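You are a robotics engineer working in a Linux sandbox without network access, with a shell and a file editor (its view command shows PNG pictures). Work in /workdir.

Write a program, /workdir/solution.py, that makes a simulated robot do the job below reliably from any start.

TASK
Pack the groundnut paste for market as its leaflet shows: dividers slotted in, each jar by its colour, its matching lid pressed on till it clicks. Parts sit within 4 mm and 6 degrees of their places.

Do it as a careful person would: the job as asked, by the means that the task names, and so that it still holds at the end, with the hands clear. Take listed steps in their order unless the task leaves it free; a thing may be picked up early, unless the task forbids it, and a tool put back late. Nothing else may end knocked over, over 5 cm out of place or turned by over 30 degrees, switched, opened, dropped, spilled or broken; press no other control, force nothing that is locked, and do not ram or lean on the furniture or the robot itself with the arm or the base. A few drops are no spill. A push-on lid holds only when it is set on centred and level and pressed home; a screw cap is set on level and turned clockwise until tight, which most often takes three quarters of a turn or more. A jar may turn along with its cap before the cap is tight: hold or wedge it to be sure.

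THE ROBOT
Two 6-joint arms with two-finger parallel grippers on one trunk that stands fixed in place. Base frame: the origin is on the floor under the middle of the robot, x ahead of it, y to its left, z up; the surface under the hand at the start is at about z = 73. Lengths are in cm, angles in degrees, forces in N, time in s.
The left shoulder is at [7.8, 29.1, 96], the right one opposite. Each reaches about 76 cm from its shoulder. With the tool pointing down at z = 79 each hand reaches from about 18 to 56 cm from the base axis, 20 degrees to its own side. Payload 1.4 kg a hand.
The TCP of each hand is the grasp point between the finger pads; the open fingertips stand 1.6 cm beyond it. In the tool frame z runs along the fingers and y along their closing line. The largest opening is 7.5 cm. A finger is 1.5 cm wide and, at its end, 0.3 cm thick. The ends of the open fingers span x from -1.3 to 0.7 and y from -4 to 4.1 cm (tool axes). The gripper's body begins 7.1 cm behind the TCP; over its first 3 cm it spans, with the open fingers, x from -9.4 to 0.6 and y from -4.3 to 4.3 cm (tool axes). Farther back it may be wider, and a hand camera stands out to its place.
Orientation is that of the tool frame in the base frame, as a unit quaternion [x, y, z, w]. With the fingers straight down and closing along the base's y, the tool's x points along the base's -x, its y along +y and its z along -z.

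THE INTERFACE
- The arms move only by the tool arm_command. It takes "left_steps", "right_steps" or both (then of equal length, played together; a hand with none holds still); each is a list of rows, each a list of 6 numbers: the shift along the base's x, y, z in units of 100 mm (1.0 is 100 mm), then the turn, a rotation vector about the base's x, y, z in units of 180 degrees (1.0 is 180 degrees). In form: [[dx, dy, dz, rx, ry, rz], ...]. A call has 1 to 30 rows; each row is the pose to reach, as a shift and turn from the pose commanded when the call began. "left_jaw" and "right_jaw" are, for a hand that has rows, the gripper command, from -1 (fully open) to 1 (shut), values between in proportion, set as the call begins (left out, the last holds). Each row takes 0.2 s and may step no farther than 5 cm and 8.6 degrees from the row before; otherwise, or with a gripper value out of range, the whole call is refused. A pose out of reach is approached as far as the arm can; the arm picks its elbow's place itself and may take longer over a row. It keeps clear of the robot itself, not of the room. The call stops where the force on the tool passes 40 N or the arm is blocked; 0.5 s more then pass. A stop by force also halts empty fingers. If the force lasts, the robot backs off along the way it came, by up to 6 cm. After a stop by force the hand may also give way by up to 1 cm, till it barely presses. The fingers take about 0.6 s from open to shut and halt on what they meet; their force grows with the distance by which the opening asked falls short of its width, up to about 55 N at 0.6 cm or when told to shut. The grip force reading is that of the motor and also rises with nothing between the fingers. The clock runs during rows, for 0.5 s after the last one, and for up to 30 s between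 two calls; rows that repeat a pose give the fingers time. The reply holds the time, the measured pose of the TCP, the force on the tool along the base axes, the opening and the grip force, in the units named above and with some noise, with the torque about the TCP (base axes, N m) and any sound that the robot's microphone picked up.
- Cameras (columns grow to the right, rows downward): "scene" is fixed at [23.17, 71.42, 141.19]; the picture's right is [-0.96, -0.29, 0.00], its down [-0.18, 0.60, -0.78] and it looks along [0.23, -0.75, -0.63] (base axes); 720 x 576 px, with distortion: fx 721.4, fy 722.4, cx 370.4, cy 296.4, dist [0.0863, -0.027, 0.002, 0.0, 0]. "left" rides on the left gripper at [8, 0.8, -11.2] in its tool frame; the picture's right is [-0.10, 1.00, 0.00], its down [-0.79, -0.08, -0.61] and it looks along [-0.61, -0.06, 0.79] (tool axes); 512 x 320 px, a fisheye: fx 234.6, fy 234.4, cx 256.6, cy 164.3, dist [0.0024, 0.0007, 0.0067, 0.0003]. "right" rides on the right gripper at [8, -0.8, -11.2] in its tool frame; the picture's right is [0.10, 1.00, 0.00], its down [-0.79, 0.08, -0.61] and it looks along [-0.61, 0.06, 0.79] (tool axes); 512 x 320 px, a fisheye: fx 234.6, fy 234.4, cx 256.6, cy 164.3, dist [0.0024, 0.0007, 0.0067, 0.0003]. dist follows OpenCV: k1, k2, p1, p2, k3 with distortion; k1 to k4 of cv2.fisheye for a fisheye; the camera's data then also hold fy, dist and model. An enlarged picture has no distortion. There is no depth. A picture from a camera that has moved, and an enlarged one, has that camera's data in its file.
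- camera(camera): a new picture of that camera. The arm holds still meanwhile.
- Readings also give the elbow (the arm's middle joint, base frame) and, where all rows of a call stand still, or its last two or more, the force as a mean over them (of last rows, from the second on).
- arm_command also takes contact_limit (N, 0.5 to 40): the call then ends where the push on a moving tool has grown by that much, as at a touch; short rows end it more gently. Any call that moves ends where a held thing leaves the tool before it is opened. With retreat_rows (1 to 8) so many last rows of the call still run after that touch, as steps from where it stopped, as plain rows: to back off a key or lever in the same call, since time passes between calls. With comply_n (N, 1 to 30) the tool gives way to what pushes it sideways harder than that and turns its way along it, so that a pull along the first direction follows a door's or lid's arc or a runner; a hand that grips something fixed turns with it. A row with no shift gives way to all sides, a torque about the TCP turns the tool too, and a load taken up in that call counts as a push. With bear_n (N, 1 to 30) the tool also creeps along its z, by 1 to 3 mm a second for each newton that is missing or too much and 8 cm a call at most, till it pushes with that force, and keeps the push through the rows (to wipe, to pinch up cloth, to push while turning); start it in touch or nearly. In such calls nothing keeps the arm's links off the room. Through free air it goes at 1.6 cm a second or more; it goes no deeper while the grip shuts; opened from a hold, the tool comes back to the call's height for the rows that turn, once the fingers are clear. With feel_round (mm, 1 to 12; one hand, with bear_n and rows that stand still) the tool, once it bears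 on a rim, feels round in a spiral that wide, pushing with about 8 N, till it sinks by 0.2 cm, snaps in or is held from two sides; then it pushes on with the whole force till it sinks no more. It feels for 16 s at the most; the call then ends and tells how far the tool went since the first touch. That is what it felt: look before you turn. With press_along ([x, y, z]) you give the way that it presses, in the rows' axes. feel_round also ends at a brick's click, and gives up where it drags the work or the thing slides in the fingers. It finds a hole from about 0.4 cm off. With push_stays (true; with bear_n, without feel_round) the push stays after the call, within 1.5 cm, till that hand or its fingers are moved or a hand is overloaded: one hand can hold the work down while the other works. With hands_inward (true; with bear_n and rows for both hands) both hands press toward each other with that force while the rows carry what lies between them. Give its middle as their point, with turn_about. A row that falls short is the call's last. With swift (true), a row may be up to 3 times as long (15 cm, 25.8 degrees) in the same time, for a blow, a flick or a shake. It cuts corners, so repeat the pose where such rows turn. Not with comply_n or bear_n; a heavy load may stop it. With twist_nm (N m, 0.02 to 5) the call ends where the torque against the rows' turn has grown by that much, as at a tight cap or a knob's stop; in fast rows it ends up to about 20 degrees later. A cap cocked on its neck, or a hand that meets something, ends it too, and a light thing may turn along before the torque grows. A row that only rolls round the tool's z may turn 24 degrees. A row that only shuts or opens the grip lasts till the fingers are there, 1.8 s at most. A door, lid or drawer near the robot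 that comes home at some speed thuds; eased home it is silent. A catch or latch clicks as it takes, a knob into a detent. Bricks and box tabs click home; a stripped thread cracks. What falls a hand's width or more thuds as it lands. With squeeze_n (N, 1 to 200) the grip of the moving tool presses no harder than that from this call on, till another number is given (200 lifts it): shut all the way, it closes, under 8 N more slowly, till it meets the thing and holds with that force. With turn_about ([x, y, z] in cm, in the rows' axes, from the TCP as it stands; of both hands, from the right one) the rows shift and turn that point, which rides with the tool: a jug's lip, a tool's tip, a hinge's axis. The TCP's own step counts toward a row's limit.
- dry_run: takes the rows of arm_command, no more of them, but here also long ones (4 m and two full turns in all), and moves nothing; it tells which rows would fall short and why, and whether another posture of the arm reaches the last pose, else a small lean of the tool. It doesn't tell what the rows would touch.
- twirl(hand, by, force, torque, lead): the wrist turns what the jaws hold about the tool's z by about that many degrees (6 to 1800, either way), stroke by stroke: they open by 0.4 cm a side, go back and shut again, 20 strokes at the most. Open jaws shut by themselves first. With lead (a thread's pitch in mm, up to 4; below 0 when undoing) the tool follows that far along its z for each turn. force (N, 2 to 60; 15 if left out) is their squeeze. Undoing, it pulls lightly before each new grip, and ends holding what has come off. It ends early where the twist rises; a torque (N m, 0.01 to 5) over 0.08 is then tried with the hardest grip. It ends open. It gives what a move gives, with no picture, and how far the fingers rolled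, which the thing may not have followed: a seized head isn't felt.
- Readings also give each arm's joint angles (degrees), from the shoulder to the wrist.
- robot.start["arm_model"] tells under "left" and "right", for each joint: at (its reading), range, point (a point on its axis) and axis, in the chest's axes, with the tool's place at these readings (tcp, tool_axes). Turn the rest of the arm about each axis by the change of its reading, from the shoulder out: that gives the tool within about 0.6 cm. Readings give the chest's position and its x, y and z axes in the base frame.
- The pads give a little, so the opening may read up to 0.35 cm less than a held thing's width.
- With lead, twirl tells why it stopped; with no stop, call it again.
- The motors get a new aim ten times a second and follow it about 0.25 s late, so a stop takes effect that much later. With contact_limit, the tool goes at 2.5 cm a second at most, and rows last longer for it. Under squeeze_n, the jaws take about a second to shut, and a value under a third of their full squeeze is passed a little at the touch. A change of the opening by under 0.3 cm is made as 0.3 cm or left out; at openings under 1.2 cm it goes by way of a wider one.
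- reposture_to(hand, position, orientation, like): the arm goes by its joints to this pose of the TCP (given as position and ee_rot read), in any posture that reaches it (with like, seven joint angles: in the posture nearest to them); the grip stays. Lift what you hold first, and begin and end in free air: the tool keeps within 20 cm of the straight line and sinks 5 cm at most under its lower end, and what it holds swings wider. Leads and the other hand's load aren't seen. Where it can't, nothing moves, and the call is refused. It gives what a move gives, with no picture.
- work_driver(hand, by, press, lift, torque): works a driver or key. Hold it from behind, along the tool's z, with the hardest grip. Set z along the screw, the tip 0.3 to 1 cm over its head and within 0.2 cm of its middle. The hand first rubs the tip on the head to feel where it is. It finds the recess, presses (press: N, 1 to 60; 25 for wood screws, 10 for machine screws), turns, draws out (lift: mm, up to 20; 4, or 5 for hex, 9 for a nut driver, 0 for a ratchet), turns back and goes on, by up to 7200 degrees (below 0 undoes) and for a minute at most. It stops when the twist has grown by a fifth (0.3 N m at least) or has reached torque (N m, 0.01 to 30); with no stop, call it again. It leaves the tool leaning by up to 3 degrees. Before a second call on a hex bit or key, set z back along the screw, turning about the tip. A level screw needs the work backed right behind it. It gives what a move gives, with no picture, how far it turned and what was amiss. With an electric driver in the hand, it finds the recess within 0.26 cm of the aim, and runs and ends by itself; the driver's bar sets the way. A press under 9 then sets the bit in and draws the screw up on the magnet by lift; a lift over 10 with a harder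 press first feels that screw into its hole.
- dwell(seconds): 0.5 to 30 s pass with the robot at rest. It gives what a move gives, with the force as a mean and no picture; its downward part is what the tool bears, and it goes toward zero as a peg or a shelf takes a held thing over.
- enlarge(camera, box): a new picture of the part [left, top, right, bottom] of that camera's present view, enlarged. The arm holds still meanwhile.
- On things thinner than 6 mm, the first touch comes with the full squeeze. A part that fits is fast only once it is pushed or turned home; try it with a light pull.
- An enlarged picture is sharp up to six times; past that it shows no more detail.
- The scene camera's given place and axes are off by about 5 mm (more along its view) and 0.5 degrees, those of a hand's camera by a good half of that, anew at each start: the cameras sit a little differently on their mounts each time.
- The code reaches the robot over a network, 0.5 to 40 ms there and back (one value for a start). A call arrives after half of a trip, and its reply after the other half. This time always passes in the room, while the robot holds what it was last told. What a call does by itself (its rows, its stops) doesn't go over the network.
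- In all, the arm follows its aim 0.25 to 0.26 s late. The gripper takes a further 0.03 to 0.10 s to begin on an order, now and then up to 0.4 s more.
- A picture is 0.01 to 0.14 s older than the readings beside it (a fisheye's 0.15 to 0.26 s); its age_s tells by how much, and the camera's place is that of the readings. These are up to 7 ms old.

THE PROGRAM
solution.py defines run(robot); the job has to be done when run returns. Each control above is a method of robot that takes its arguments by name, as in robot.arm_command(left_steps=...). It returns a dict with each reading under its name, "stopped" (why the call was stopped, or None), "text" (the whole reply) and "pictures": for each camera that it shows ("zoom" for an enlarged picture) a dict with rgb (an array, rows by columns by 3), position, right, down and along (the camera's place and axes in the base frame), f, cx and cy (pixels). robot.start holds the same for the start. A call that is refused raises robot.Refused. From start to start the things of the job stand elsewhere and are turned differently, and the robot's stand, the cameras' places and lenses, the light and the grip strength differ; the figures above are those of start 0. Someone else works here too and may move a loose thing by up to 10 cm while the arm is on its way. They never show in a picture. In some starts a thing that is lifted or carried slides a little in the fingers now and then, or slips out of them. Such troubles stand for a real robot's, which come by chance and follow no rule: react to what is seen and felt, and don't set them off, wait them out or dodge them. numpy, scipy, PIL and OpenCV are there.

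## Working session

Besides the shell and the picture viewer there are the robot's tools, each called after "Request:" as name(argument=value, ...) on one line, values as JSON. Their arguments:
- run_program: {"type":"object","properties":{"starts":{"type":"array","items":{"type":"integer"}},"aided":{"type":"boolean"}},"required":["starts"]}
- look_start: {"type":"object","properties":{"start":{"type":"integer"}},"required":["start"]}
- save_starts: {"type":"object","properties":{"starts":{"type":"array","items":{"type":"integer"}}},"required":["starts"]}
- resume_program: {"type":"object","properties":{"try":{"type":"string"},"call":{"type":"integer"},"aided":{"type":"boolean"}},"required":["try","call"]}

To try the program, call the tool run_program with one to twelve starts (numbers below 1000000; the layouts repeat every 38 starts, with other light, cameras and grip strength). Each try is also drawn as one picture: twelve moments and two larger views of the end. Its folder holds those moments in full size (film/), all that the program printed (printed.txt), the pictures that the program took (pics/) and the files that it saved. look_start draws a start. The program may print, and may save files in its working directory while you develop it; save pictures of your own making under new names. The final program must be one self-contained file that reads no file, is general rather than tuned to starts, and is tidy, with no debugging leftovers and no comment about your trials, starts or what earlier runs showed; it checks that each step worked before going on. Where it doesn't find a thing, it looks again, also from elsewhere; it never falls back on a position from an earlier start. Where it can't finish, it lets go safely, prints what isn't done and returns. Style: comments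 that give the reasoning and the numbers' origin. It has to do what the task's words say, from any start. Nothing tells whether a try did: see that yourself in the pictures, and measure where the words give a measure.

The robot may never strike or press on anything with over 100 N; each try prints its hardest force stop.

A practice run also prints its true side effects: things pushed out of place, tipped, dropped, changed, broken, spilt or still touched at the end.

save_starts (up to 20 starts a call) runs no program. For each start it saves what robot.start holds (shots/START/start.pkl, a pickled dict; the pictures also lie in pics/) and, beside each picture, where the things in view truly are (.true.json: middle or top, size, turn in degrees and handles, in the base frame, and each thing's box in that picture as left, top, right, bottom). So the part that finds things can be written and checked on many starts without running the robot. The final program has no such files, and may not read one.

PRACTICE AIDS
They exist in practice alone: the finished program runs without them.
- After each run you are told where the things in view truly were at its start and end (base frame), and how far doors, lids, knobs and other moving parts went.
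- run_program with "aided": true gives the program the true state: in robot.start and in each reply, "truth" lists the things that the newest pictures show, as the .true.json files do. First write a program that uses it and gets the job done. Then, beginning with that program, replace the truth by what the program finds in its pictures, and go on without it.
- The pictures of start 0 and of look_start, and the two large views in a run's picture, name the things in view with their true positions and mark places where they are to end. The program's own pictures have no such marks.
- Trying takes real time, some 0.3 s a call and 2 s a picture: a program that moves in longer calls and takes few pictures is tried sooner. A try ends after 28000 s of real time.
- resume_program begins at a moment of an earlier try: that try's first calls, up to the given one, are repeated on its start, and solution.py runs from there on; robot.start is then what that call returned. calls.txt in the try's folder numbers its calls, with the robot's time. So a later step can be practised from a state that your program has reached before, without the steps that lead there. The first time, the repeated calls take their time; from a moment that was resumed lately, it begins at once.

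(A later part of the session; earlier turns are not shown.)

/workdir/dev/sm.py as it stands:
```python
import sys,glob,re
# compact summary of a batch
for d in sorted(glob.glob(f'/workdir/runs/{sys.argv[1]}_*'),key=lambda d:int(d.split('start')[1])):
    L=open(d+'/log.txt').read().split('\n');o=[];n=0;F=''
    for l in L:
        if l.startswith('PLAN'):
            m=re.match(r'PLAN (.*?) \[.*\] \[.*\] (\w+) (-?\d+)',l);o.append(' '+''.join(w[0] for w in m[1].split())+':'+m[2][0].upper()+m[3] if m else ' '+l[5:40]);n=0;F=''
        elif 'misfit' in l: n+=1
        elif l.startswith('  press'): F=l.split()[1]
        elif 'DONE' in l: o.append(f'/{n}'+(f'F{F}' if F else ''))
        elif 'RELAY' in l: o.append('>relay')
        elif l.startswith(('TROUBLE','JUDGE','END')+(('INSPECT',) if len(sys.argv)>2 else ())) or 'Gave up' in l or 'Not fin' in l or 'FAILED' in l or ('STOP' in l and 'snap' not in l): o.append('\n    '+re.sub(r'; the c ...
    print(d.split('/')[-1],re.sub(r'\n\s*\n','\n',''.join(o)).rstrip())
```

Request:
run_program(starts=[91,109,112,85,107,89,82,87], aided=true)

```text
start 91: the program ran to its end; ended at 1860 s after 924 calls; force stops 0; side effects: none; picture: runs/049_start91/film.png
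truly, at the start (base frame, cm): market crate middle [61.0, -0.6, 75.3], turned 174.0 degrees; long divider middle [41.5, 2.0, 75.6], turned -75.0 degrees; short divider middle [33.4, -0.2, 75.6], turned -75.0 degrees; short divider middle [37.5, 0.9, 75.6], turned -75.0 degrees; smooth paste jar middle [63.2, 16.4, 76.1], turned -128.0 degrees; smooth paste jar middle [53.9, 26.9, 76.1], turned -80.0 degrees; smooth paste jar middle [42.0, 18.5, 76.1], turned -86.0 degrees; crunchy paste jar middle [67.0, 28.1, 76.1], turned -33.0 degrees; crunchy paste jar middle [54.3, 16.0, 76.1], turned -101.0 degrees; crunchy paste jar middle [40.4, 27.0, 76.1], turned -73.0 degrees; jar lid middle [71.4, -28.6, 73.8], turned -129.0 degrees; jar lid middle [54.4, -20.0, 73.8], turned 23.0 degrees; jar lid middle [40.3, -25.1, 73.8], turned 40.0 degrees; jar lid middle [63.3, -19.9, 73.8], turned 12.0 degrees; jar lid middle [54.4, -29.8, 73.8], turned 14.0 degrees; jar lid middle [43.9, -12.6, 73.8], turned -3.0 degrees
truly, at the end (base frame, cm): market crate middle [52.7, -1.4, 75.3], turned 148.0 degrees; long divider middle [52.8, -1.4, 75.6], turned -32.0 degrees; short divider middle [55.6, -3.2, 75.6], turned -122.0 degrees; short divider middle [50.0, 0.4, 75.6], turned -122.0 degrees; smooth paste jar middle [63.2, 16.4, 76.1], turned -128.0 degrees; smooth paste jar middle [53.9, 26.9, 76.1], turned -80.0 degrees; smooth paste jar middle [40.2, 20.4, 76.1], turned -180.0 degrees; crunchy paste jar middle [51.4, -4.2, 76.9], turned -107.0 degrees; crunchy paste jar middle [45.5, -0.4, 76.9], turned -152.0 degrees; crunchy paste jar middle [56.8, -7.5, 76.9], turned -141.0 degrees; jar lid middle [71.4, -28.6, 73.8], turned -129.0 degrees; jar lid middle [54.4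, -20.0, 73.8], turned 23.0 degrees; jar lid middle [40.3, -25.1, 73.8], turned 40.0 degrees; jar lid middle [63.3, -19.9, 73.8], turned 12.0 degrees; jar lid middle [54.4, -29.8, 73.8], turned 14.0 degrees; jar lid middle [43.9, -12.6, 73.8], turned -3.0 degrees
Trouble: the right arm was stopped: stopped in row 9 (right hand): the held thing left the tool; the commanded pose is now the measured one.
Trouble: the left arm was stopped: stopped in row 6 (left hand): the held thing left the tool; the commanded pose is now the measured one.
Trouble: the yellow jar on its side is not where it was.
Trouble: the yellow jar on its side is not where it was.
Trouble: the yellow jar on its side is not where it was.
Trouble: the yellow jar on its side is not where it was.
Trouble: the yellow jar on its side is not where it was.
Trouble: the yellow jar on its side is not where it was.
Trouble: the yellow jar on its side is not where it was.
Trouble: the yellow jar is not where it was.
Trouble: the yellow jar is not where it was.
Trouble: the yellow jar on its side can't be taken where it lies.
Gave up on the step of the yellow jars. Not done: yellow jars, red lids, yellow lids

start 109: the program ran to its end; ended at 2192 s after 1110 calls; force stops 0; side effects: none; picture: runs/049_start109/film.png
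truly, at the start (base frame, cm): market crate middle [60.3, 6.0, 75.3], turned -85.0 degrees; long divider middle [46.5, 5.1, 75.6], turned -79.0 degrees; short divider middle [38.2, 3.6, 75.6], turned -79.0 degrees; short divider middle [42.4, 4.4, 75.6], turned -79.0 degrees; smooth paste jar middle [68.6, 23.4, 76.1], turned 94.0 degrees; smooth paste jar middle [54.5, 31.9, 76.1], turned -85.0 degrees; smooth paste jar middle [43.4, 20.5, 76.1], turned 12.0 degrees; crunchy paste jar middle [63.3, 32.3, 76.1], turned -60.0 degrees; crunchy paste jar middle [54.8, 23.0, 76.1], turned -73.0 degrees; crunchy paste jar middle [35.5, 31.0, 76.1], turned -46.0 degrees; jar lid middle [77.1, -16.5, 73.8], turned -49.0 degrees; jar lid middle [54.3, -10.3, 73.8], turned 6.0 degrees; jar lid middle [36.1, -14.7, 73.8], turned -167.0 degrees; jar lid middle [67.9, -11.6, 73.8], turned -4.0 degrees; jar lid middle [56.0, -20.8, 73.8], turned 149.0 degrees; jar lid middle [45.8, -13.4, 73.8], turned -20.0 degrees
truly, at the end (base frame, cm): market crate middle [52.6, 9.7, 75.3], turned -76.0 degrees; long divider middle [52.5, 9.7, 75.6], turned -76.0 degrees; short divider middle [53.4, 6.5, 75.6], turned 14.0 degrees; short divider middle [51.8, 12.8, 75.6], turned 14.0 degrees; smooth paste jar middle [49.5, 8.9, 76.9], turned 72.0 degrees; smooth paste jar middle [47.8, 15.1, 76.9], turned -115.0 degrees; smooth paste jar middle [51.0, 2.6, 76.9], turned 1.0 degrees; crunchy paste jar middle [57.5, 4.0, 76.9], turned -98.0 degrees; crunchy paste jar middle [54.4, 16.7, 76.9], turned -62.0 degrees; crunchy paste jar middle [55.9, 10.4, 76.9], turned -84.0 degrees; jar lid middle [49.5, 8.9, 79.6], turned 7.0 degrees; jar lid middle [51.0, 2.6, 79.6], turned 19.0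 degrees; jar lid middle [47.8, 15.1, 79.6], turned -129.0 degrees; jar lid middle [54.4, 16.7, 79.6], turned 43.0 degrees; jar lid middle [55.9, 10.4, 79.6], turned -164.0 degrees; jar lid middle [57.5, 4.0, 79.6], turned 0.0 degrees
The crate is packed.

start 112: the program ran to its end; ended at 2169 s after 1092 calls; force stops 0; side effects: none; picture: runs/049_start112/film.png
truly, at the start (base frame, cm): market crate middle [56.0, -5.0, 75.3], turned -89.0 degrees; long divider middle [40.7, 4.0, 75.6], turned -105.0 degrees; short divider middle [32.6, 6.2, 75.6], turned -105.0 degrees; short divider middle [36.6, 5.1, 75.6], turned -105.0 degrees; smooth paste jar middle [69.1, 8.8, 76.1], turned 19.0 degrees; smooth paste jar middle [56.8, 22.8, 76.1], turned -5.0 degrees; smooth paste jar middle [49.8, 12.4, 76.1], turned -126.0 degrees; crunchy paste jar middle [69.5, 17.6, 76.1], turned 68.0 degrees; crunchy paste jar middle [59.0, 11.3, 76.1], turned 1.0 degrees; crunchy paste jar middle [45.7, 23.0, 76.1], turned -59.0 degrees; jar lid middle [72.5, -33.5, 73.8], turned -118.0 degrees; jar lid middle [53.4, -20.7, 73.8], turned -5.0 degrees; jar lid middle [44.8, -32.9, 73.8], turned 45.0 degrees; jar lid middle [68.4, -24.0, 73.8], turned 160.0 degrees; jar lid middle [55.4, -32.4, 73.8], turned 17.0 degrees; jar lid middle [38.5, -14.1, 73.8], turned -8.0 degrees
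truly, at the end (base frame, cm): market crate middle [53.9, -4.6, 75.3], turned -89.0 degrees; long divider middle [53.8, -4.7, 75.6], turned -89.0 degrees; short divider middle [53.7, -1.3, 75.6], turned -179.0 degrees; short divider middle [53.9, -8.0, 75.6], turned -179.0 degrees; smooth paste jar middle [50.6, -11.3, 76.9], turned 11.0 degrees; smooth paste jar middle [50.5, 2.1, 76.9], turned -31.0 degrees; smooth paste jar middle [50.7, -4.8, 76.9], turned -155.0 degrees; crunchy paste jar middle [57.2, -4.6, 76.9], turned 38.0 degrees; crunchy paste jar middle [57.0, 2.1, 76.9], turned -8.0 degrees; crunchy paste jar middle [57.3, -11.3, 76.9], turned -85.0 degrees; jar lid middle [50.5, 2.1, 79.6], turned -96.0 degrees; jar lid middle [50.7, -4.8, 79.6], turned -47.0 degrees; jar lid middle [50.6, -11.3, 79.6], turned 62.0 degrees; jar lid middle [57.0, 2.1, 79.6], turned -151.0 degrees; jar lid middle [57.2, -4.6, 79.7], turned 47.0 degrees; jar lid middle [57.3, -11.3, 79.6], turned -15.0 degrees
The crate is packed.

start 85: the program ran to its end; ended at 2348 s after 1158 calls; force stops 0; side effects: none; picture: runs/049_start85/film.png
truly, at the start (base frame, cm): market crate middle [56.5, 1.5, 75.3], turned -90.0 degrees; long divider middle [44.3, 1.4, 75.6], turned -86.0 degrees; short divider middle [35.9, 0.8, 75.6], turned -86.0 degrees; short divider middle [40.1, 1.1, 75.6], turned -86.0 degrees; smooth paste jar middle [68.1, 17.9, 76.1], turned -35.0 degrees; smooth paste jar middle [55.2, 27.7, 76.1], turned 171.0 degrees; smooth paste jar middle [42.0, 16.6, 76.1], turned 13.0 degrees; crunchy paste jar middle [74.2, 27.3, 76.1], turned -178.0 degrees; crunchy paste jar middle [50.3, 17.7, 76.1], turned -100.0 degrees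; crunchy paste jar middle [41.7, 26.3, 76.1], turned -51.0 degrees; jar lid middle [74.8, -29.2, 73.8], turned 162.0 degrees; jar lid middle [55.5, -15.8, 73.8], turned 27.0 degrees; jar lid middle [41.4, -22.5, 73.8], turned 1.0 degrees; jar lid middle [64.9, -16.6, 73.8], turned -7.0 degrees; jar lid middle [65.0, -26.8, 73.8], turned 32.0 degrees; jar lid middle [36.4, -13.5, 73.8], turned 9.0 degrees
truly, at the end (base frame, cm): market crate middle [48.3, 3.9, 75.3], turned -88.0 degrees; long divider middle [48.3, 3.9, 75.6], turned -88.0 degrees; short divider middle [48.1, 7.2, 75.6], turned 2.0 degrees; short divider middle [48.4, 0.6, 75.6], turned 2.0 degrees; smooth paste jar middle [44.8, 10.5, 76.9], turned -55.0 degrees; smooth paste jar middle [45.0, 3.8, 76.9], turned 126.0 degrees; smooth paste jar middle [45.3, -2.8, 76.9], turned -10.0 degrees; crunchy paste jar middle [51.8, -2.7, 76.9], turned 140.0 degrees; crunchy paste jar middle [51.6, 3.9, 76.9], turned -75.0 degrees; crunchy paste jar middle [51.5, 10.7, 76.9], turned -89.0 degrees; jar lid middle [44.8, 10.5, 79.6], turned 162.0 degrees; jar lid middle [45.3, -2.8, 79.6], turned 22.0 degrees; jar lid middle [45.0, 3.8, 79.6], turned 3.0 degrees; jar lid middle [51.6, 3.9, 79.6], turned 14.0 degrees; jar lid middle [51.8, -2.7, 79.6], turned 69.0 degrees; jar lid middle [51.5, 10.7, 79.6], turned 30.0 degrees
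The crate is packed.

start 107: the program ran to its end; ended at 2253 s after 1125 calls; force stops 0; side effects: none; picture: runs/049_start107/film.png
truly, at the start (base frame, cm): market crate middle [56.5, 6.5, 75.3], turned -90.0 degrees; long divider middle [39.4, 6.0, 75.6], turned -91.0 degrees; short divider middle [31.0, 6.2, 75.6], turned -91.0 degrees; short divider middle [35.2, 6.1, 75.6], turned -91.0 degrees; smooth paste jar middle [67.2, 23.6, 76.1], turned -102.0 degrees; smooth paste jar middle [50.8, 32.3, 76.1], turned 35.0 degrees; smooth paste jar middle [43.0, 22.0, 76.1], turned -62.0 degrees; crunchy paste jar middle [60.0, 32.5, 76.1], turned -99.0 degrees; crunchy paste jar middle [54.8, 22.2, 76.1], turned -78.0 degrees; crunchy paste jar middle [36.2, 31.2, 76.1], turned 70.0 degrees; jar lid middle [69.0, -14.5, 73.8], turned 74.0 degrees; jar lid middle [53.9, -9.6, 73.8], turned 23.0 degrees; jar lid middle [42.4, -18.7, 73.8], turned 33.0 degrees; jar lid middle [69.5, 1.7, 73.8], turned 6.0 degrees; jar lid middle [60.3, -23.6, 73.8], turned -19.0 degrees; jar lid middle [35.0, -9.3, 73.8], turned 1.0 degrees
truly, at the end (base frame, cm): market crate middle [51.2, 8.5, 75.3], turned -89.0 degrees; long divider middle [51.2, 8.5, 75.6], turned -89.0 degrees; short divider middle [51.3, 5.2, 75.6], turned 1.0 degrees; short divider middle [51.1, 11.8, 75.6], turned 1.0 degrees; smooth paste jar middle [47.8, 15.1, 76.9], turned -133.0 degrees; smooth paste jar middle [48.0, 1.9, 76.9], turned -11.0 degrees; smooth paste jar middle [47.7, 8.3, 76.9], turned -90.0 degrees; crunchy paste jar middle [54.5, 8.6, 76.9], turned -154.0 degrees; crunchy paste jar middle [54.4, 15.2, 76.9], turned -80.0 degrees; crunchy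 paste jar middle [54.6, 2.0, 76.9], turned -57.0 degrees; jar lid middle [47.7, 8.3, 79.6], turned 91.0 degrees; jar lid middle [48.0, 1.9, 79.6], turned 44.0 degrees; jar lid middle [47.8, 15.1, 79.6], turned 55.0 degrees; jar lid middle [54.6, 2.0, 79.6], turned 19.0 degrees; jar lid middle [54.5, 8.6, 79.6], turned 25.0 degrees; jar lid middle [54.4, 15.2, 79.6], turned 37.0 degrees
Trouble: the crate is not where it was.
Trouble: the left arm was stopped: stopped in row 8 (left hand): the held thing left the tool; the commanded pose is now the measured one.
The crate is packed.

start 89: the program ran to its end; ended at 2589 s after 1313 calls; force stops 0; side effects: none; picture: runs/049_start89/film.png
truly, at the start (base frame, cm): market crate middle [55.5, 6.7, 75.3], turned -87.0 degrees; long divider middle [41.9, 5.9, 75.6], turned -98.0 degrees; short divider middle [33.6, 7.0, 75.6], turned -98.0 degrees; short divider middle [37.7, 6.5, 75.6], turned -98.0 degrees; smooth paste jar middle [70.3, 8.2, 76.1], turned 66.0 degrees; smooth paste jar middle [67.2, 23.8, 76.1], turned 35.0 degrees; smooth paste jar middle [37.7, 21.8, 76.1], turned -55.0 degrees; crunchy paste jar middle [68.5, 33.0, 76.1], turned 133.0 degrees; crunchy paste jar middle [50.3, 23.1, 76.1], turned -89.0 degrees; crunchy paste jar middle [47.3, 31.7, 76.1], turned 77.0 degrees; jar lid middle [72.5, -25.9, 73.8], turned -154.0 degrees; jar lid middle [55.7, -14.4, 73.8], turned 20.0 degrees; jar lid middle [42.5, -20.2, 73.8], turned 12.0 degrees; jar lid middle [70.0, -7.4, 73.8], turned -32.0 degrees; jar lid middle [59.3, -24.9, 73.8], turned -95.0 degrees; jar lid middle [45.5, -12.2, 73.8], turned -81.0 degrees
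truly, at the end (base frame, cm): market crate middle [52.1, 7.5, 75.3], turned -86.0 degrees; long divider middle [52.1, 7.4, 75.6], turned -86.0 degrees; short divider middle [52.3, 4.2, 75.6], turned 4.0 degrees; short divider middle [51.8, 10.7, 75.6], turned 4.0 degrees; smooth paste jar middle [67.5, 8.5, 75.7], turned 65.0 degrees; smooth paste jar middle [49.2, 0.8, 76.9], turned -2.0 degrees; smooth paste jar middle [48.2, 14.0, 76.9], turned -82.0 degrees; crunchy paste jar middle [56.2, 1.0, 76.9], turned 91.0 degrees; crunchy paste jar middle [55.0, 14.4, 76.9], turned -127.0 degrees; crunchy paste jar middle [55.5, 7.7, 76.9], turned 31.0 degrees; jar lid middle [72.5, -25.9, 73.8], turned -154.0 degrees; jar lid middle [55.7, -14.4, 73.8], turned 20.0 degrees; jar lid middle [42.5, -20.2, 73.8], turned 12.0 degrees; jar lid middle [70.0, -7.4, 73.8], turned -32.0 degrees; jar lid middle [59.3, -24.9, 73.8], turned -95.0 degrees; jar lid middle [45.5, -12.2, 73.8], turned -81.0 degrees
Trouble: the yellow jar needs another hold.
Trouble: the yellow jar is not where it was.
Trouble: the yellow jar on its side is not where it was.
Trouble: the yellow jar on its side is not where it was.
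Trouble: the yellow jar on its side is not where it was.
Trouble: the yellow jar on its side is not where it was.
Trouble: the yellow jar on its side is not where it was.
Trouble: the yellow jar is not where it was.
Trouble: the yellow jar is not where it was.
Trouble: the yellow jar on its side is not where it was.
Trouble: the yellow jar is not where it was.
Trouble: the yellow jar is not where it was.
Trouble: the yellow jar is not where it was.
Trouble: the yellow jar on its side is not where it was.
Trouble: the yellow jar on its side is not where it was.
Trouble: a yellow jar is not to be seen.
Trouble: the yellow jar on its side is not where it was.
Trouble: the yellow jar on its side is not where it was.
Trouble: a yellow jar is out of reach.
Gave up on the step of the yellow jars. Not done: yellow jars, red lids, yellow lids

start 82: the program ran to its end; ended at 1654 s after 828 calls; force stops 0; side effects: none; picture: runs/049_start82/film.png
truly, at the start (base frame, cm): market crate middle [39.7, 12.0, 75.3], turned -87.0 degrees; long divider middle [26.0, 10.4, 75.6], turned -80.0 degrees; short divider middle [17.7, 9.0, 75.6], turned -80.0 degrees; short divider middle [21.8, 9.7, 75.6], turned -80.0 degrees; smooth paste jar middle [55.0, 14.1, 76.1], turned 172.0 degrees; smooth paste jar middle [40.6, 35.7, 76.1], turned -85.0 degrees; smooth paste jar middle [26.2, 25.5, 76.1], turned -31.0 degrees; crunchy paste jar middle [54.4, 24.5, 76.1], turned 58.0 degrees; crunchy paste jar middle [40.6, 27.8, 76.1], turned -83.0 degrees; crunchy paste jar middle [26.7, 34.5, 76.1], turned -77.0 degrees; jar lid middle [52.2, -14.8, 73.8], turned -61.0 degrees; jar lid middle [36.3, -3.9, 73.8], turned -91.0 degrees; jar lid middle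 [32.0, -14.1, 73.8], turned 92.0 degrees; jar lid middle [55.5, -4.7, 73.8], turned -154.0 degrees; jar lid middle [40.1, -11.4, 73.8], turned -6.0 degrees; jar lid middle [26.1, -5.9, 73.8], turned -85.0 degrees
truly, at the end (base frame, cm): market crate middle [37.8, 12.0, 75.3], turned -87.0 degrees; long divider middle [37.9, 12.0, 75.6], turned -87.0 degrees; short divider middle [38.0, 8.8, 75.6], turned -177.0 degrees; short divider middle [37.7, 15.3, 75.6], turned 3.0 degrees; smooth paste jar middle [34.1, 18.5, 76.9], turned 150.0 degrees; smooth paste jar middle [34.7, 5.2, 76.9], turned -128.0 degrees; smooth paste jar middle [34.7, 11.8, 76.9], turned -148.0 degrees; crunchy paste jar middle [41.2, 12.0, 76.9], turned 36.0 degrees; crunchy paste jar middle [41.5, 5.6, 76.9], turned -118.0 degrees; crunchy paste jar middle [40.8, 18.8, 76.9], turned 148.0 degrees; jar lid middle [34.7, 5.2, 79.6], turned -18.0 degrees; jar lid middle [34.1, 18.5, 79.6], turned -85.0 degrees; jar lid middle [34.7, 11.8, 79.6], turned 137.0 degrees; jar lid middle [41.5, 5.6, 79.6], turned -135.0 degrees; jar lid middle [41.2, 12.0, 79.6], turned 45.0 degrees; jar lid middle [40.8, 18.8, 79.6], turned 43.0 degrees
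The crate is packed.

start 87: the program ran to its end; ended at 1005 s after 530 calls; force stops 0; side effects: none; picture: runs/049_start87/film.png
truly, at the start (base frame, cm): market crate middle [50.4, 2.1, 75.3], turned 1.0 degrees; long divider middle [31.3, 14.6, 75.6], turned -84.0 degrees; short divider middle [23.0, 13.7, 75.6], turned -84.0 degrees; short divider middle [27.2, 14.1, 75.6], turned -84.0 degrees; smooth paste jar middle [60.6, 15.8, 76.1], turned 70.0 degrees; smooth paste jar middle [43.8, 31.1, 76.1], turned -75.0 degrees; smooth paste jar middle [39.8, 18.7, 76.1], turned 27.0 degrees; crunchy paste jar middle [63.2, 28.1, 76.1], turned 171.0 degrees; crunchy paste jar middle [54.4, 26.1, 76.1], turned 110.0 degrees; crunchy paste jar middle [33.0, 29.8, 76.1], turned 63.0 degrees; jar lid middle [59.9, -23.6, 73.8], turned 120.0 degrees; jar lid middle [34.7, -0.8, 73.8], turned -2.0 degrees; jar lid middle [26.5, -16.1, 73.8], turned 31.0 degrees; jar lid middle [54.2, -12.2, 73.8], turned 54.0 degrees; jar lid middle [38.2, -22.1, 73.8], turned -128.0 degrees; jar lid middle [22.8, -0.7, 73.8], turned -4.0 degrees
truly, at the end (base frame, cm): market crate middle [49.3, 2.9, 75.3], turned 2.0 degrees; long divider middle [49.3, 3.0, 75.6], turned 2.0 degrees; short divider middle [46.0, 2.8, 75.6], turned -88.0 degrees; short divider middle [52.6, 3.0, 75.6], turned -88.0 degrees; smooth paste jar middle [56.2, -0.3, 76.9], turned 42.0 degrees; smooth paste jar middle [49.2, -0.1, 76.9], turned -114.0 degrees; smooth paste jar middle [42.8, -0.6, 76.9], turned 5.0 degrees; crunchy paste jar middle [55.8, 6.3, 76.9], turned 126.0 degrees; crunchy paste jar middle [42.3, 6.1, 76.9], turned 70.0 degrees; crunchy paste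 jar middle [49.0, 6.3, 76.9], turned 22.0 degrees; jar lid middle [59.9, -23.6, 73.8], turned 120.0 degrees; jar lid middle [34.7, -0.8, 73.8], turned -2.0 degrees; jar lid middle [26.5, -16.1, 73.8], turned 31.0 degrees; jar lid middle [54.2, -12.2, 73.8], turned 54.0 degrees; jar lid middle [38.2, -22.1, 73.8], turned -128.0 degrees; jar lid middle [41.7, -15.1, 73.8], turned -23.0 degrees
Trouble: the fingers closed to 0.0 cm on the red jar.
Trouble: the right arm was stopped: out of reach.
Trouble: the right arm was stopped: out of reach.
Trouble: the right arm was stopped: out of reach.
Trouble: the right arm was stopped: out of reach.
Trouble: the right arm was stopped: out of reach.
Trouble: the right arm was stopped: out of reach.
Trouble: the right arm was stopped: out of reach.
Trouble: the right arm was stopped: out of reach.
Trouble: the right arm was stopped: out of reach.
Trouble: the right arm was stopped: out of reach.
Trouble: the right arm was stopped: out of reach.
Trouble: the right arm was stopped: out of reach.
Gave up on the step of the red lids. Not done: red lids, yellow lids
```

```bash
cd /workdir/dev && python3 sm.py 049 | cut -c1-420; cat dv.sh fs.py
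```

```text
049_start82  sr:L12/0 ld:L12/6 sd:R26/7 sd:L12/6 rj:L12/5 rj:L19/5 rj:L26/5 yj:L19/5 yj:L19/5 yj:L19/5 rl:R19/5F20 rl:L12/5F20 rl:L19/4F20 yl:R12/4F27 yl:L26/4F20 yl:L12/4F27 f:L19/3 f:L12/2 f:L12/2 f:L19/4
    JUDGE 15  l1/-0 s1/-0 s1/-0 j1/0 j2/0 j2/0 j2/0 j1/0 j1/0 l2/-0 l1/-0 l2/-0 l1/-0 l2/-0 l1/-0
    END calls 828 clock 1654.3 real 1617 cpu 195
049_start85  sr:L12/0 sc:L12/0 ld:L26/22 sd:L19/8 sd:L12/6 rj:L26/5 rj:L53>relay rj:R26/5 rj:L19/5 yj:L19/7 yj:L41/5 yj:L19/6 rl:R26/5F20 rl:R32/4F20 rl:L19/4F20 yl:R12/4F27 yl:R19/5F27 yl:R49>relay yl:L26/5F20 f:R19/5 f:L19/3 f:L19/3 f:R19/5 f:L12/5 f:R19/5 f:L19/2
    JUDGE 15  l0/-0 s1/-0 s0/-0 j1/0 j0/0 j1/0 j1/0 j1/0 j2/0 l1/-0 l1/-0 l0/-0 l1/-0 l1/-0 l2/-0
    END calls 1158 clock 2348.2 real 2293 cpu 292
049_start87  ld:L19/6 sd:L26/13 sd:R19/7 rj:L26/5 rj:L12/5 rj:L19
    TROUBLE the fingers closed to 0.0 cm on the red jar <genexpr> 2545 advance 2508 take 1740 grip 1727 call 298
    rj:L26/5 yj:L32/5 yj:L19/5 yj:L19/5 rl:R-3
    TROUBLE the right arm was stopped: out of reach take 1744 ease 955 _p 2631 play 911 call 495
    TROUBLE the right arm was stopped: out of reach recover 2528 ease 955 _p 2631 play 911 call 497
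    TROUBLE the right arm was stopped: out of reach recover 2528 ease 955 _p 2631 play 911 call 499
    TROUBLE the right arm was stopped: out of reach recover 2528 ease 955 _p 2631 play 911 call 501
    TROUBLE the right arm was stopped: out of reach recover 2528 ease 955 _p 2631 play 911 call 503
    TROUBLE the right arm was stopped: out of reach recover 2528 ease 955 _p 2631 play 911 call 505
    TROUBLE the right arm was stopped: out of reach recover 2528 ease 955 _p 2631 play 911 call 507
    TROUBLE the right arm was stopped: out of reach recover 2528 ease 955 _p 2631 play 911 call 509
    TROUBLE the right arm was stopped: out of reach recover 2528 ease 955 _p 2631 play 911 call 511
    TROUBLE the right arm was stopped: out of reach recover 2528 ease 955 _p 2631 play 911 call 513
    TROUBLE the right arm was stopped: out of reach recover 2528 ease 955 _p 2631 play 911 call 515
    TROUBLE the right arm was stopped: out of reach recover 2528 ease 955 _p 2631 play 911 call 517
    PRINT Gave up on the step of the red lids. Not done: red lids yellow lids
    JUDGE 9  l1/-0 s0/-0 s0/-0 j2/0 j4/0 j0/0 j1/0 j3/0 j2/0
    END calls 530 clock 1005.1 real 1019 cpu 152
049_start89  ld:L19/6 sd:L26/13 sd:L12/6 f:L49
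    TROUBLE the yellow jar needs another hold fetch_far_thing 2402 carry_aside 2368 take 1740 grip 1702 call 229
    d:L46
    TROUBLE the yellow jar is not where it was advance 2506 fetch_far_thing 2402 drag 2304 sight 1129 call 243
    TROUBLE the yellow jar on its side is not where it was <genexpr> 2545 advance 2503 stand_up 2337 size_up 2327 call 284
    TROUBLE the yellow jar on its side is not where it was <genexpr> 2545 advance 2503 stand_up 2337 size_up 2327 call 338
    TROUBLE the yellow jar on its side is not where it was <genexpr> 2545 advance 2503 stand_up 2337 size_up 2327 call 369
    TROUBLE the yellow jar on its side is not where it was <genexpr> 2545 advance 2503 stand_up 2337 size_up 2327 call 435
    TROUBLE the yellow jar on its side is not where it was <genexpr> 2545 advance 2503 stand_up 2337 size_up 2327 call 466
    rj:L41/6 rj:L26/5 rj:L19/5 yj:L32
    TROUBLE the yellow jar is not where it was take 1740 grip 1694 look 1685 sight 1129 call 651
    yj:R19
    TROUBLE the yellow jar is not where it was take 1740 grip 1694 look 1685 sight 1129 call 700
    TROUBLE the yellow jar on its side is not where it was <genexpr> 2545 advance 2503 stand_up 2337 size_up 2327 call 752
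    yj:R19
    TROUBLE the yellow jar is not where it was take 1740 grip 1694 look 1685 sight 1129 call 814
    yj:R19
    TROUBLE the yellow jar is not where it was take 1740 grip 1694 look 1685 sight 1129 call 864
    yj:R19
    TROUBLE the yellow jar is not where it was take 1740 grip 1694 look 1685 sight 1129 call 915
    TROUBLE the yellow jar on its side is not where it was <genexpr> 2545 advance 2503 stand_up 2337 size_up 2327 call 938
    TROUBLE the yellow jar on its side is not where it was <genexpr> 2545 advance 2503 stand_up 2337 size_up 2327 call 1005
    TROUBLE a yellow jar is not to be seen recover 2534 find_again 1647 locate 2627 locate 1591 call 1061
    TROUBLE the yellow jar on its side is not where it was <genexpr> 2545 advance 2503 stand_up 2337 size_up 2327 call 1128
    TROUBLE the yellow jar on its side is not where it was <genexpr> 2545 advance 2503 stand_up 2337 size_up 2327 call 1183
    yj:L37/5 yj:L19/5
    TROUBLE a yellow jar is out of reach pack 2545 <genexpr> 2545 advance 2507 choose 2426 call 1307
    PRINT Gave up on the step of the yellow jars. Not done: yellow jars red lids yellow lids
    JUDGE 8  l1/-0 s0/-0 s1/-0 j1/0 j2/0 j4/0! j1/0 j1/0
    END calls 1313 clock 2589.4 real 2462 cpu 723
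049_start91  sr:L12/0 sc:L19/0 ld:L19/15 sd:R32/23 sd:R19/10 rj:L12>relay rj:R26/5 rj:L37/5 rj:L12/5 yj:R37
    SOUND/STOP  stopped in row 9 right hand: the held thing left the tool 1131.0 call 550
    TROUBLE the right arm was stopped: stopped in row 9 right hand: the held thing left the tool travel 1398 glide 941 _p 2631 play 911 call 550
    su:C579
    SOUND/STOP  stopped in row 6 left hand: the held thing left the tool 1222.1 call 593
    TROUBLE the left arm was stopped: stopped in row 6 left hand: the held thing left the tool travel 1398 glide 941 _p 2631 play 911 call 593
    TROUBLE the yellow jar on its side is not where it was <genexpr> 2545 advance 2503 stand_up 2337 size_up 2327 call 622
    TROUBLE the yellow jar on its side is not where it was <genexpr> 2545 advance 2503 stand_up 2337 size_up 2327 call 676
    TROUBLE the yellow jar on its side is not where it was <genexpr> 2545 advance 2503 stand_up 2337 size_up 2327 call 732
    su:C751
    TROUBLE the yellow jar on its side is not where it was stand_up 2357 grip 1694 look 1685 sight 1129 call 755
    TROUBLE the yellow jar on its side is not where it was <genexpr> 2545 advance 2503 stand_up 2337 size_up 2327 call 775
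    TROUBLE the yellow jar on its side is not where it was <genexpr> 2545 advance 2503 stand_up 2337 size_up 2327 call 794
    TROUBLE the yellow jar on its side is not where it was <genexpr> 2545 advance 2503 stand_up 2337 size_up 2327 call 815
    yj:R57
    TROUBLE the yellow jar is not where it was take 1740 grip 1694 look 1685 sight 1129 call 840
    yj:R53
    TROUBLE the yellow jar is not where it was take 1740 grip 1694 look 1685 sight 1129 call 864
    TROUBLE the yellow jar on its side cant be taken where it lies pack 2545 <genexpr> 2545 advance 2503 stand_up 2354 call 919
    PRINT Gave up on the step of the yellow jars. Not done: yellow jars red lids yellow lids
    JUDGE 6  l1/-0 s1/-0 s1/-0 j4/0! j3/0 j3/0
    END calls 924 clock 1859.6 real 2011 cpu 521
049_start107  sc:L12/0 ld:L26/5 sd:L19/6 sd:L12/7 d:R51/0 rj:L32/5 rj:L19/5 rj:L26/5 yj:L41/5 yj:L12/5 yj:L19/5 rl:R32/4F20 d:R51/0 rl:R26>relay rl:L26/5F27 rl:L19/5F20 yl:R19/10F27 yl:R12>relay yl:L12/4F20 yl:R32/19F20 f:L32/3 f:L26
    TROUBLE the crate is not where it was straighten 2488 centre 2027 look 1868 sight_crate 1106 call 895
    SOUND/STOP  stopped in row 8 left hand: the held thing left the tool 1839.0 call 896
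    TROUBLE the left arm was stopped: stopped in row 8 left hand: the held thing left the tool recover 2528 ease 955 _p 2631 play 911 call 896
    f:L19/2 f:L19/3 f:L19/3 f:L12/4 f:L19/3
    JUDGE 15  l0/-0 s0/-0 s0/-0 j1/0 j1/0 j2/0 j0/0 j0/0 j0/0 l2/-0 l1/-0 l1/-0 l0/-0 l0/-0 l0/-0
    END calls 1125 clock 2252.8 real 2277 cpu 322
049_start109  sr:L12/0 sc:L19/0 ld:L26/9 sd:L19/13 sd:L12/6 d:R56/0 rj:L32/7 rj:L26/5 rj:L12/5 yj:L19/7 yj:L41/7 yj:L19/5 rl:L32/5F27 rl:R45>relay rl:R12>relay rl:L26/4F27 rl:L12/7F20 yl:R26/4F20 yl:R45>relay yl:L12/4F20 yl:L19/4F20 f:L26/5 f:L19/4 f:L19/4 f:L12/2 f:L12/2 f:L32/3 f:L12/2
    JUDGE 15  l1/-0 s0/-0 s1/-0 j1/0 j2/0 j1/0 j1/0 j3/0 j1/0 l1/-0 l1/-0 l2/-0 l3/-0 l1/-0 l1/-0
    END calls 1110 clock 2191.8 real 2202 cpu 299
049_start112  ld:R26/7 sd:R26/14 sd:R19/6 rj:L41/5 rj:L32/5 rj:L12>relay rj:R26/5 yj:L49>relay yj:R19/5 yj:L26/5 yj:L19/8 rl:R37/4F20 rl:R26/5F20 rl:R26/4F20 yl:R12/4F27 yl:R45>relay yl:L19/5F27 yl:R19/4F20 f:L32/4 f:R26/4 f:R19/4 f:L19/3 f:R19/4 f:R32/2 f:R19/4 f:R26/3
    JUDGE 15  l1/-0 s1/-0 s1/-0 j1/0 j2/0 j2/0 j1/0 j1/0 j2/0 l2/-0 l2/-0 l1/-0 l1/-0 l1/1 l2/-0
    END calls 1092 clock 2169.3 real 2098 cpu 239
#!/bin/bash
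# compact log of a run: dv.sh RUN [from] [n]
sed -n "${2:-1},\$p" /workdir/runs/$1/log.txt | grep -v "crate[012] score" | awk '/\] held/{sub(/.*score /,""); printf "h%s ",$1; next} {print}' | sed 's/  */ /g; s/EST \[[^]]*\]//' | cut -c1-170 | head -${3:-80}
import sys,glob
from util import *
# fs.py run n1 n2 ... (a-b ranges)  -> v/a.png
d=sorted(glob.glob(f'/workdir/runs/{sys.argv[1]}*'))[-1]
ns=[]
for a in sys.argv[2:]:
    ns+=list(range(int(a.split('-')[0]),int(a.split('-')[-1])+1))
ims=[cv2.imread(f'{d}/f{n:04d}.jpg') for n in ns];ims=[i for i in ims if i is not None]
sheet(ims,min(len(ims),3 if len(ims)<7 else 4),'/workdir/dev/v/a.png',1 if len(ims)<7 else .8)
```

```bash
cd /workdir/dev && L=$(grep -n "PLAN red lid" ../runs/049_start87/log.txt | head -1 | cut -d: -f1); ./dv.sh 049_start87 $L 14; sed -n '490,500p' ../runs/049_start87/calls.txt | cut -c1-700; grep -n "closed to 0.0" -B12 ../runs/049_start87/log.txt | cut -c1-170 | head -20
```

```text
PLAN red lid [22.02 -0.86] [6.6 3.3] right -3 0.0 41 8.7 call 472
 [196] red lid score 0.82 n 54 z 0.6 [ 0.08 -0.02 0. -0.32 0.38 0.1 ]
 [197] yellow lid score 0.80 n 19 z 0.9 [-0.03 -0.02 0. -0.21 0.64 0.04]
 [198] red lid score 0.89 n 43 z 0.5 [ 0.09 0.03 0. 0.09 -0.05 0.07]
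 [199] red lid score 0.86 n 34 z 0.5 [ 0.07 0.02 0. -0.04 0.03 -0.07]
 take miss [ 0.21 0.26 -0.91]
 [200] red lid score 0.89 n 36 z 0.3 [ 0.09 0.01 0. -0.01 0.03 -0.02]
 take miss [ 0.11 0.12 -0.96]
 [201] red lid score 0.86 n 35 z 0.2 [0.07 0.01 0. 0. 0. 0.01]
 take miss [ 0.1 0.11 -0.95]
 grip 5.38
PRINT Trouble: the right arm was stopped: out of reach.
TROUBLE the right arm was stopped: out of reach [('take', 1744), ('ease', 955), ('_p', 2631), ('play', 911)] call 495
PRINT Trouble: the right arm was stopped: out of reach.
490 950.2 s arm_command
491 950.2 s enlarge
492 951.0 s arm_command
493 951.8 s arm_command
494 954.5 s arm_command
495 955.2 s arm_command
496 956.6 s arm_command
497 957.3 s arm_command
498 958.4 s arm_command
499 959.1 s arm_command
500 960.3 s arm_command
184-     misfit [-0.13  0.09  0.02 -0.13  0.09  0.02] 0.2 TRUE [-0.28  0.11  0.  ] tilt 1 dz 0.1 EST [-0.14  0.09  0.02] 284
185-    [115] crate0 score 0.77 n 769 z 0.7 [ 0.13 -0.05  0.07  0.    0.13  0.  ]
186-    [116] red jar score 0.51 n 103 z 0.6 [ 0.13  0.21  0.    0.    0.04 -0.06]
187-  DONE red jar [-0.13  0.13 -0.05 -0.13  0.13 -0.05] 566.2
188-PLAN red jar [53.86 26.27] [-6.6  3.3] left 19 0.0 -4 0.5 call 288
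189-    [117] red jar score 0.60 n 161 z 0.7 [ 0.14  0.18  0.   -0.15 -0.13  0.15]
190-    [118] yellow jar score 0.00 n 0 z 0.0 [0. 0. 0. 0. 0. 0.]
191-    [119] yellow jar score 0.65 n 98 z 0.3 [-0.05  0.01  0.   -0.11 -0.21  0.02]
192-    [120] red jar score 0.60 n 153 z 0.5 [ 0.04  0.14  0.   -0.05  0.02 -0.07]
193-    [121] red jar score 0.08 n 24 z 2.4 [ 0.09 -0.    0.    0.13 -0.29  0.34]
194-  take miss [-0.24  0.04 -0.22]
195-  grip 0.0
196:PRINT Trouble: the fingers closed to 0.0 cm on the red jar.
197:TROUBLE the fingers closed to 0.0 cm on the red jar [('<genexpr>', 2545), ('advance', 2508), ('take', 1740), ('grip', 1727)] call 298
```

```bash
cd /workdir/dev && L=$(grep -n "PLAN fetch" ../runs/049_start89/log.txt | head -1 | cut -d: -f1); grep "^map" ../runs/049_start89/log.txt; ./dv.sh 049_start89 $L 50
```

```text
map crate(55,6) leaflet(78,5) rack(38,6) long divider(42,6) short divider(38,6) short divider(34,7) red jar(47,32) red jar(50,23) red jar(69,33) yellow jar(38,22) yellow jar(67,23) yellow jar(71,8) red lid(45,-12) red lid(58,-24) red lid(70,-8) yellow lid(43,-21) yellow lid(56,-15) yellow lid(72,-26)
PLAN fetch [70.51 7.99] [6.24] left 49 call 226
 [88] yellow jar score 0.58 n 136 z 1.5 [-0.07 -0.35 0. 0.17 -0.18 0.4 ]
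PRINT Trouble: the yellow jar needs another hold.
TROUBLE the yellow jar needs another hold [('fetch_far_thing', 2402), ('carry_aside', 2368), ('take', 1740), ('grip', 1702)] call 229
PLAN drag [70.69 7.8 ] [-6.58 2.39] left 46 call 231
 [89] yellow jar score 0.58 n 134 z 1.2 [-0.24 -0.3 0. 0.06 0.01 0.27]
 [90] yellow jar score 0.13 n 32 z 3.1 [-0.02 0.04 0. 1.6 -2.6 0.27]
PRINT Trouble: the yellow jar is not where it was.
TROUBLE the yellow jar is not where it was [('advance', 2506), ('fetch_far_thing', 2402), ('drag', 2304), ('sight', 1129)] call 243
 places yellow jar 6.1j8(38,22) 2.1j5(67,23) 1.0f1(72,-0) 0.6f1(53,-15)
 [91] size jar 0 score 0.00 n 0 z 0.0 [0. 0. 0. 0. 0. 0.]
 [92] size fallen 0 score 0.00 n 0 z 0.0 [0. 0. 0. 0. 0. 0.]
 [93] size fallen 180 score 0.00 n 0 z 0.0 [0. 0. 0. 0. 0. 0.]
PRINT Trouble: the yellow jar on its side is not where it was.
TROUBLE the yellow jar on its side is not where it was [('<genexpr>', 2545), ('advance', 2503), ('stand_up', 2337), ('size_up', 2327)] call 284
 places yellow jar 9.8j12(38,22) 3.8j9(67,23) 0.2f1(46,2) 0.0f1(64,-17)
 [94] size jar 0 score 0.18 n 79 z 4.2 [ 0. -3.84 -2.07 1.98 -1.86 -1.34]
 [95] size fallen 0 score 0.14 n 48 z 2.0 [ 0. -1.79 8.15 0.75 -0.52 0.25]
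 [96] size fallen 180 score 0.16 n 64 z 2.3 [ 0. -3.69 4.24 0.4 -0.75 0.15]
PRINT Trouble: the yellow jar on its side is not where it was.
TROUBLE the yellow jar on its side is not where it was [('<genexpr>', 2545), ('advance', 2503), ('stand_up', 2337), ('size_up', 2327)] call 338
 [100] yellow jar on its side score 0.17 n 65 z 3.7 [ 0.44 2.55 2.12 1.98 -0.34 -0.41]
 places yellow jar 1.8j3(38,22) 1.0j3(67,23) 0.6f1(46,2)
 [101] size jar 0 score 0.14 n 69 z 3.5 [ 0. -5. -0.81 1.72 3.46 0.03]
 [102] size fallen 0 score 0.13 n 41 z 1.2 [ 0. -0.36 2.42 0.67 -0.12 0.26]
 [103] size fallen 180 score 0.14 n 53 z 1.4 [ 0. -2.08 1.72 0.5 -0.48 0.18]
PRINT Trouble: the yellow jar on its side is not where it was.
TROUBLE the yellow jar on its side is not where it was [('<genexpr>', 2545), ('advance', 2503), ('stand_up', 2337), ('size_up', 2327)] call 369
 [107] yellow jar on its side score 0.18 n 66 z 3.4 [ 0.18 2.43 0.2 1.99 -0.26 -0.49]
 places yellow jar 9.9j12(38,22) 3.6j8(67,23) 0.1f1(46,2)
 [108] size jar 0 score 0.16 n 69 z 3.3 [ 0. -0.34 -0.26 0.66 3.04 -1.05]
 [109] size fallen 0 score 0.12 n 42 z 1.7 [ 0. -1.14 5.74 0.77 -0.28 0.33]
 [110] size fallen 180 score 0.15 n 64 z 2.3 [ 0. -3.96 3.85 0.49 -0.59 0.19]
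PRINT Trouble: the yellow jar on its side is not where it was.
TROUBLE the yellow jar on its side is not where it was [('<genexpr>', 2545), ('advance', 2503), ('stand_up', 2337), ('size_up', 2327)] call 435
 [114] yellow jar on its side score 0.20 n 75 z 1.8 [-0.01 2.1 2.03 2.11 -0.41 -0.45]
 places yellow jar 1.7j3(38,22) 0.9j2(67,23) 0.9f1(46,2) 0.2f1(65,-18)
 [115] size jar 0 score 0.14 n 60 z 2.9 [ 0. -0.67 0.74 1.27 -2.78 -0.84]
 [116] size fallen 0 score 0.11 n 33 z 1.4 [ 0. -1.67 1.85 0.76 0.04 0.22]
 [117] size fallen 180 score 0.15 n 61 z 1.7 [ 0. -2.99 1.09 0.43 -0.41 0.04]
PRINT Trouble: the yellow jar on its side is not where it was.
TROUBLE the yellow jar on its side is not where it was [('<genexpr>', 2545), ('advance', 2503), ('stand_up', 2337), ('size_up', 2327)] call 466
 [121] yellow jar on its side score 0.18 n 66 z 3.7 [ 0.04 2.95 0.7 2.1 -0.02 -0.57]
 places yellow jar 7.9j10(38,22) 3.0j7(67,23) 0.8f1(59,20)
 [122] size jar 0 score 0.38 n 88 z 5.1 [ 0. -7.46 -2.02 4.61 1.88 -0.61]
 [123] size fallen 0 score 0.14 n 27 z 3.9 [ 0. 0.65 -8.91 2.89 0.12 0.25]
 [124] size fallen 180 score 0.12 n 22 z 2.4 [ 0. 0.08 -5.72 3.64 0.07 0.17]
PLAN red jar [68.95 33.14] [6.6 3.3] left 41 0.0 3 6.3 call 525
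 [125] red jar score 0.49 n 119 z 1.5 [ 0.14 -0.46 0. 0.35 -0.11 0.27]
 [126] yellow jar score 0.53 n 88 z 1.0 [ 0.12 -0.2 0. 0.41 0.32 0.17]
```

```bash
cd /workdir/dev && L=$(grep -n "PLAN yellow jar" ../runs/049_start91/log.txt | head -1 | cut -d: -f1); grep "^map" ../runs/049_start91/log.txt; ./dv.sh 049_start91 $L 70
```

```text
map crate(61,-1) leaflet(75,-1) rack(37,1) long divider(41,2) short divider(37,1) short divider(33,-0) red jar(54,16) red jar(40,27) red jar(67,29) yellow jar(54,27) yellow jar(42,18) yellow jar(63,16) red lid(44,-13) red lid(54,-30) red lid(63,-20) yellow lid(40,-25) yellow lid(54,-20) yellow lid(71,-29)
PLAN yellow jar [41.95 18.68] [-6.6 -3.3] right 37 0.0 54 4.1 call 527
 [218] yellow jar score 0.62 n 168 z 1.4 [ 0.29 -0.09 0. 0.24 0.31 0.39]
 [219] yellow jar score 0.64 n 155 z 0.6 [ 0.15 -0.13 0. 0.02 0.02 0.08]
 [220] yellow jar score 0.75 n 155 z 0.5 [ 0.09 -0.16 0. 0.02 -0.03 -0. ]
 take miss [0.06 0.23 0.65]
 [221] yellow jar score 0.74 n 155 z 0.5 [ 0.03 -0.11 0. 0.07 -0.01 0.04]
 take miss [0.13 0.19 0.56]
 [222] yellow jar score 0.74 n 152 z 0.5 [ 0.01 -0. 0. -0.07 0.05 -0.04]
 take miss [-0.21 0.01 -0.09]
 grip 5.29
h0.78 SOUND/STOP [] stopped in row 9 (right hand): the held thing left the tool; the commanded pose is now the measured one 1131.0 call 550
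PRINT Trouble: the right arm was stopped: stopped in row 9 (right hand): the held thing left the tool; the commanded pose is now the measured one.
TROUBLE the right arm was stopped: stopped in row 9 (right hand): the held thing left the tool; the commanded pose is now the measured one [('travel', 1398), ('glide', 94
 places yellow jar 3.7j5(54,27) 3.3j4(63,16) 1.1f2(46,13) 0.0f1(63,-29)
 [224] size jar 0 score 0.20 n 94 z 1.8 [ 0. -0.11 0.08 0.04 -0.4 -0.68]
 [225] size fallen 0 score 0.55 n 199 z 1.5 [ 0. -0.63 4.32 -0.31 0.01 -0.49]
 [226] size fallen 180 score 0.45 n 132 z 1.5 [ 0. 0.58 4.33 -0.12 -0.27 -0.48]
PLAN stand up [45.42 13.02 72.51] [302.13 0. 63.43 -45. ] left 36 [42. 12.] call 579
 [227] yellow jar on its side score 0.52 n 123 z 1.2 [-0.03 -0.01 0.3 0.19 0.12 0.41]
 [228] yellow jar on its side score 0.49 n 112 z 1.0 [ 0.25 0.15 -0.21 -0.01 -0.15 -0.09]
 [229] yellow jar on its side score 0.37 n 63 z 1.0 [ 0.24 0.14 -0.07 -0.01 -0.15 -0.01]
 take miss [-0.07 -0.15 -0.07]
 grip 5.27
 SOUND/STOP [] stopped in row 6 (left hand): the held thing left the tool; the commanded pose is now the measured one 1222.1 call 593
PRINT Trouble: the left arm was stopped: stopped in row 6 (left hand): the held thing left the tool; the commanded pose is now the measured one.
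TROUBLE the left arm was stopped: stopped in row 6 (left hand): the held thing left the tool; the commanded pose is now the measured one [('travel', 1398), ('glide', 941)
 places yellow jar 4.2j6(54,27) 3.0j4(63,16) 0.6f1(70,-15) 0.0f1(50,-13)
 [230] size jar 0 score 0.17 n 3 z 0.9 [ 0. -0.01 -0. 0.39 0.53 0.13]
 [231] size fallen 0 score 0.13 n 1 z 0.7 [ 0. 0.03 -2.41 0.43 1.07 0.03]
 [232] size fallen 180 score 0.14 n 1 z 1.0 [ 0. 0.05 -2.21 0.89 1.17 0.07]
PRINT Trouble: the yellow jar on its side is not where it was.
TROUBLE the yellow jar on its side is not where it was [('<genexpr>', 2545), ('advance', 2503), ('stand_up', 2337), ('size_up', 2327)] call 622
 places yellow jar 9.8j11(54,27) 8.7j10(63,15) 0.5f1(52,-20) 0.3f1(73,-3)
 [233] size jar 0 score 0.14 n 44 z 2.9 [ 0. -1.18 0.13 1.89 -0.55 -0.53]
 [234] size fallen 0 score 0.20 n 50 z 4.8 [ 0. 0.17 5.6 1.96 -1.9 -1.28]
 [235] size fallen 180 score 0.25 n 64 z 3.2 [ 0. -0.31 8.25 1.17 0.77 -1.2 ]
PRINT Trouble: the yellow jar on its side is not where it was.
TROUBLE the yellow jar on its side is not where it was [('<genexpr>', 2545), ('advance', 2503), ('stand_up', 2337), ('size_up', 2327)] call 676
 places yellow jar 9.9j11(54,26) 8.7j10(63,15) 0.3f1(71,-11) 0.1f1(50,-13) 0.0f1(41,20)
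 [236] size jar 0 score 0.00 n 0 z 3.1 [ 0. -0.87 6.1 1.51 -0.76 0.83]
 [237] size fallen 0 score 0.00 n 0 z 3.1 [ 0. 1.34 4.02 1.59 -0.9 0.74]
 [238] size fallen 180 score 0.00 n 0 z 0.0 [0. 0. 0. 0. 0. 0.]
PRINT Trouble: the yellow jar on its side is not where it was.
TROUBLE the yellow jar on its side is not where it was [('<genexpr>', 2545), ('advance', 2503), ('stand_up', 2337), ('size_up', 2327)] call 732
 places yellow jar 2.8j3(54,27) 0.9j1(63,16) 0.8f1(71,-11) 0.0f1(74,-1)
 [239] size jar 0 score 0.67 n 6 z 2.0 [ 0. 0.06 -0. 2.01 -2.38 0.17]
 [240] size fallen 0 score 0.63 n 5 z 2.2 [ 0. 0.11 3.19 2.38 -2.42 0.2 ]
 [241] size fallen 180 score 0.67 n 6 z 1.9 [ 0. 0.09 3.49 1.87 -2.33 0.16]
PLAN stand up [ 72.6 -13.44 77.76] [ 3.75 0. -53.84 -38. ] right 52 [37.2 -7.2] call 751
 [242] yellow jar on its side score 0.25 n 48 z 3.2 [-0. -0. 7.89 1.62 0.78 -0.04]
PRINT Trouble: the yellow jar on its side is not where it was.
TROUBLE the yellow jar on its side is not where it was [('stand_up', 2357), ('grip', 1694), ('look', 1685), ('sight', 1129)] call 755
 places yellow jar 2.9j3(54,27) 0.9j1(63,16) 0.9f1(71,-11)
 [243] size jar 0 score 0.21 n 1 z 0.7 [ 0. -0.02 -0. 0.25 0.48 0.09]
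 [244] size fallen 0 score 0.05 n 0 z 0.1 [ 0. 0. -0.14 0.01 0.05 0. ]
 [245] size fallen 180 score 0.00 n 0 z 1.3 [ 0. 0.17 -0.54 0.82 0.28 0.28]
PRINT Trouble: the yellow jar on its side is not where it was.
TROUBLE the yellow jar on its side is not where it was [('<genexpr>', 2545), ('advance', 2503), ('stand_up', 2337), ('size_up', 2327)] call 775
 places yellow jar 2.8j3(54,27) 0.9j1(63,16) 0.9f1(70,-11)
 [246] size jar 0 score 0.00 n 0 z 3.1 [ 0. -1.06 5.24 1.93 -0.86 0.54]
 [247] size fallen 0 score 0.00 n 0 z 3.0 [ 0. 0.2 6.32 1.76 -0.63 0.62]
 [248] size fallen 180 score 0.00 n 0 z 3.0 [ 0. -1.24 0.69 1.48 -1.23 0.69]
PRINT Trouble: the yellow jar on its side is not where it was.
TROUBLE the yellow jar on its side is not where it was [('<genexpr>', 2545), ('advance', 2503), ('stand_up', 2337), ('size_up', 2327)] call 794
 places yellow jar 2.9j3(54,27) 0.9j1(63,16) 0.9f1(70,-15) 0.4f1(73,-3)
 [249] size jar 0 score 0.00 n 0 z 3.3 [ 0. 0.26 4.78 2.03 -0.55 0.72]
 [250] size fallen 0 score 0.00 n 0 z 3.5 [ 0. 0.04 5.04 1.8 -0.38 0.99]
 [251] size fallen 180 score 0.00 n 0 z 3.2 [ 0. 0.2 1.35 2.01 -0.9 0.68]
PRINT Trouble: the yellow jar on its side is not where it was.
TROUBLE the yellow jar on its side is not where it was [('<genexpr>', 2545), ('advance', 2503), ('stand_up', 2337), ('size_up', 2327)] call 815
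```

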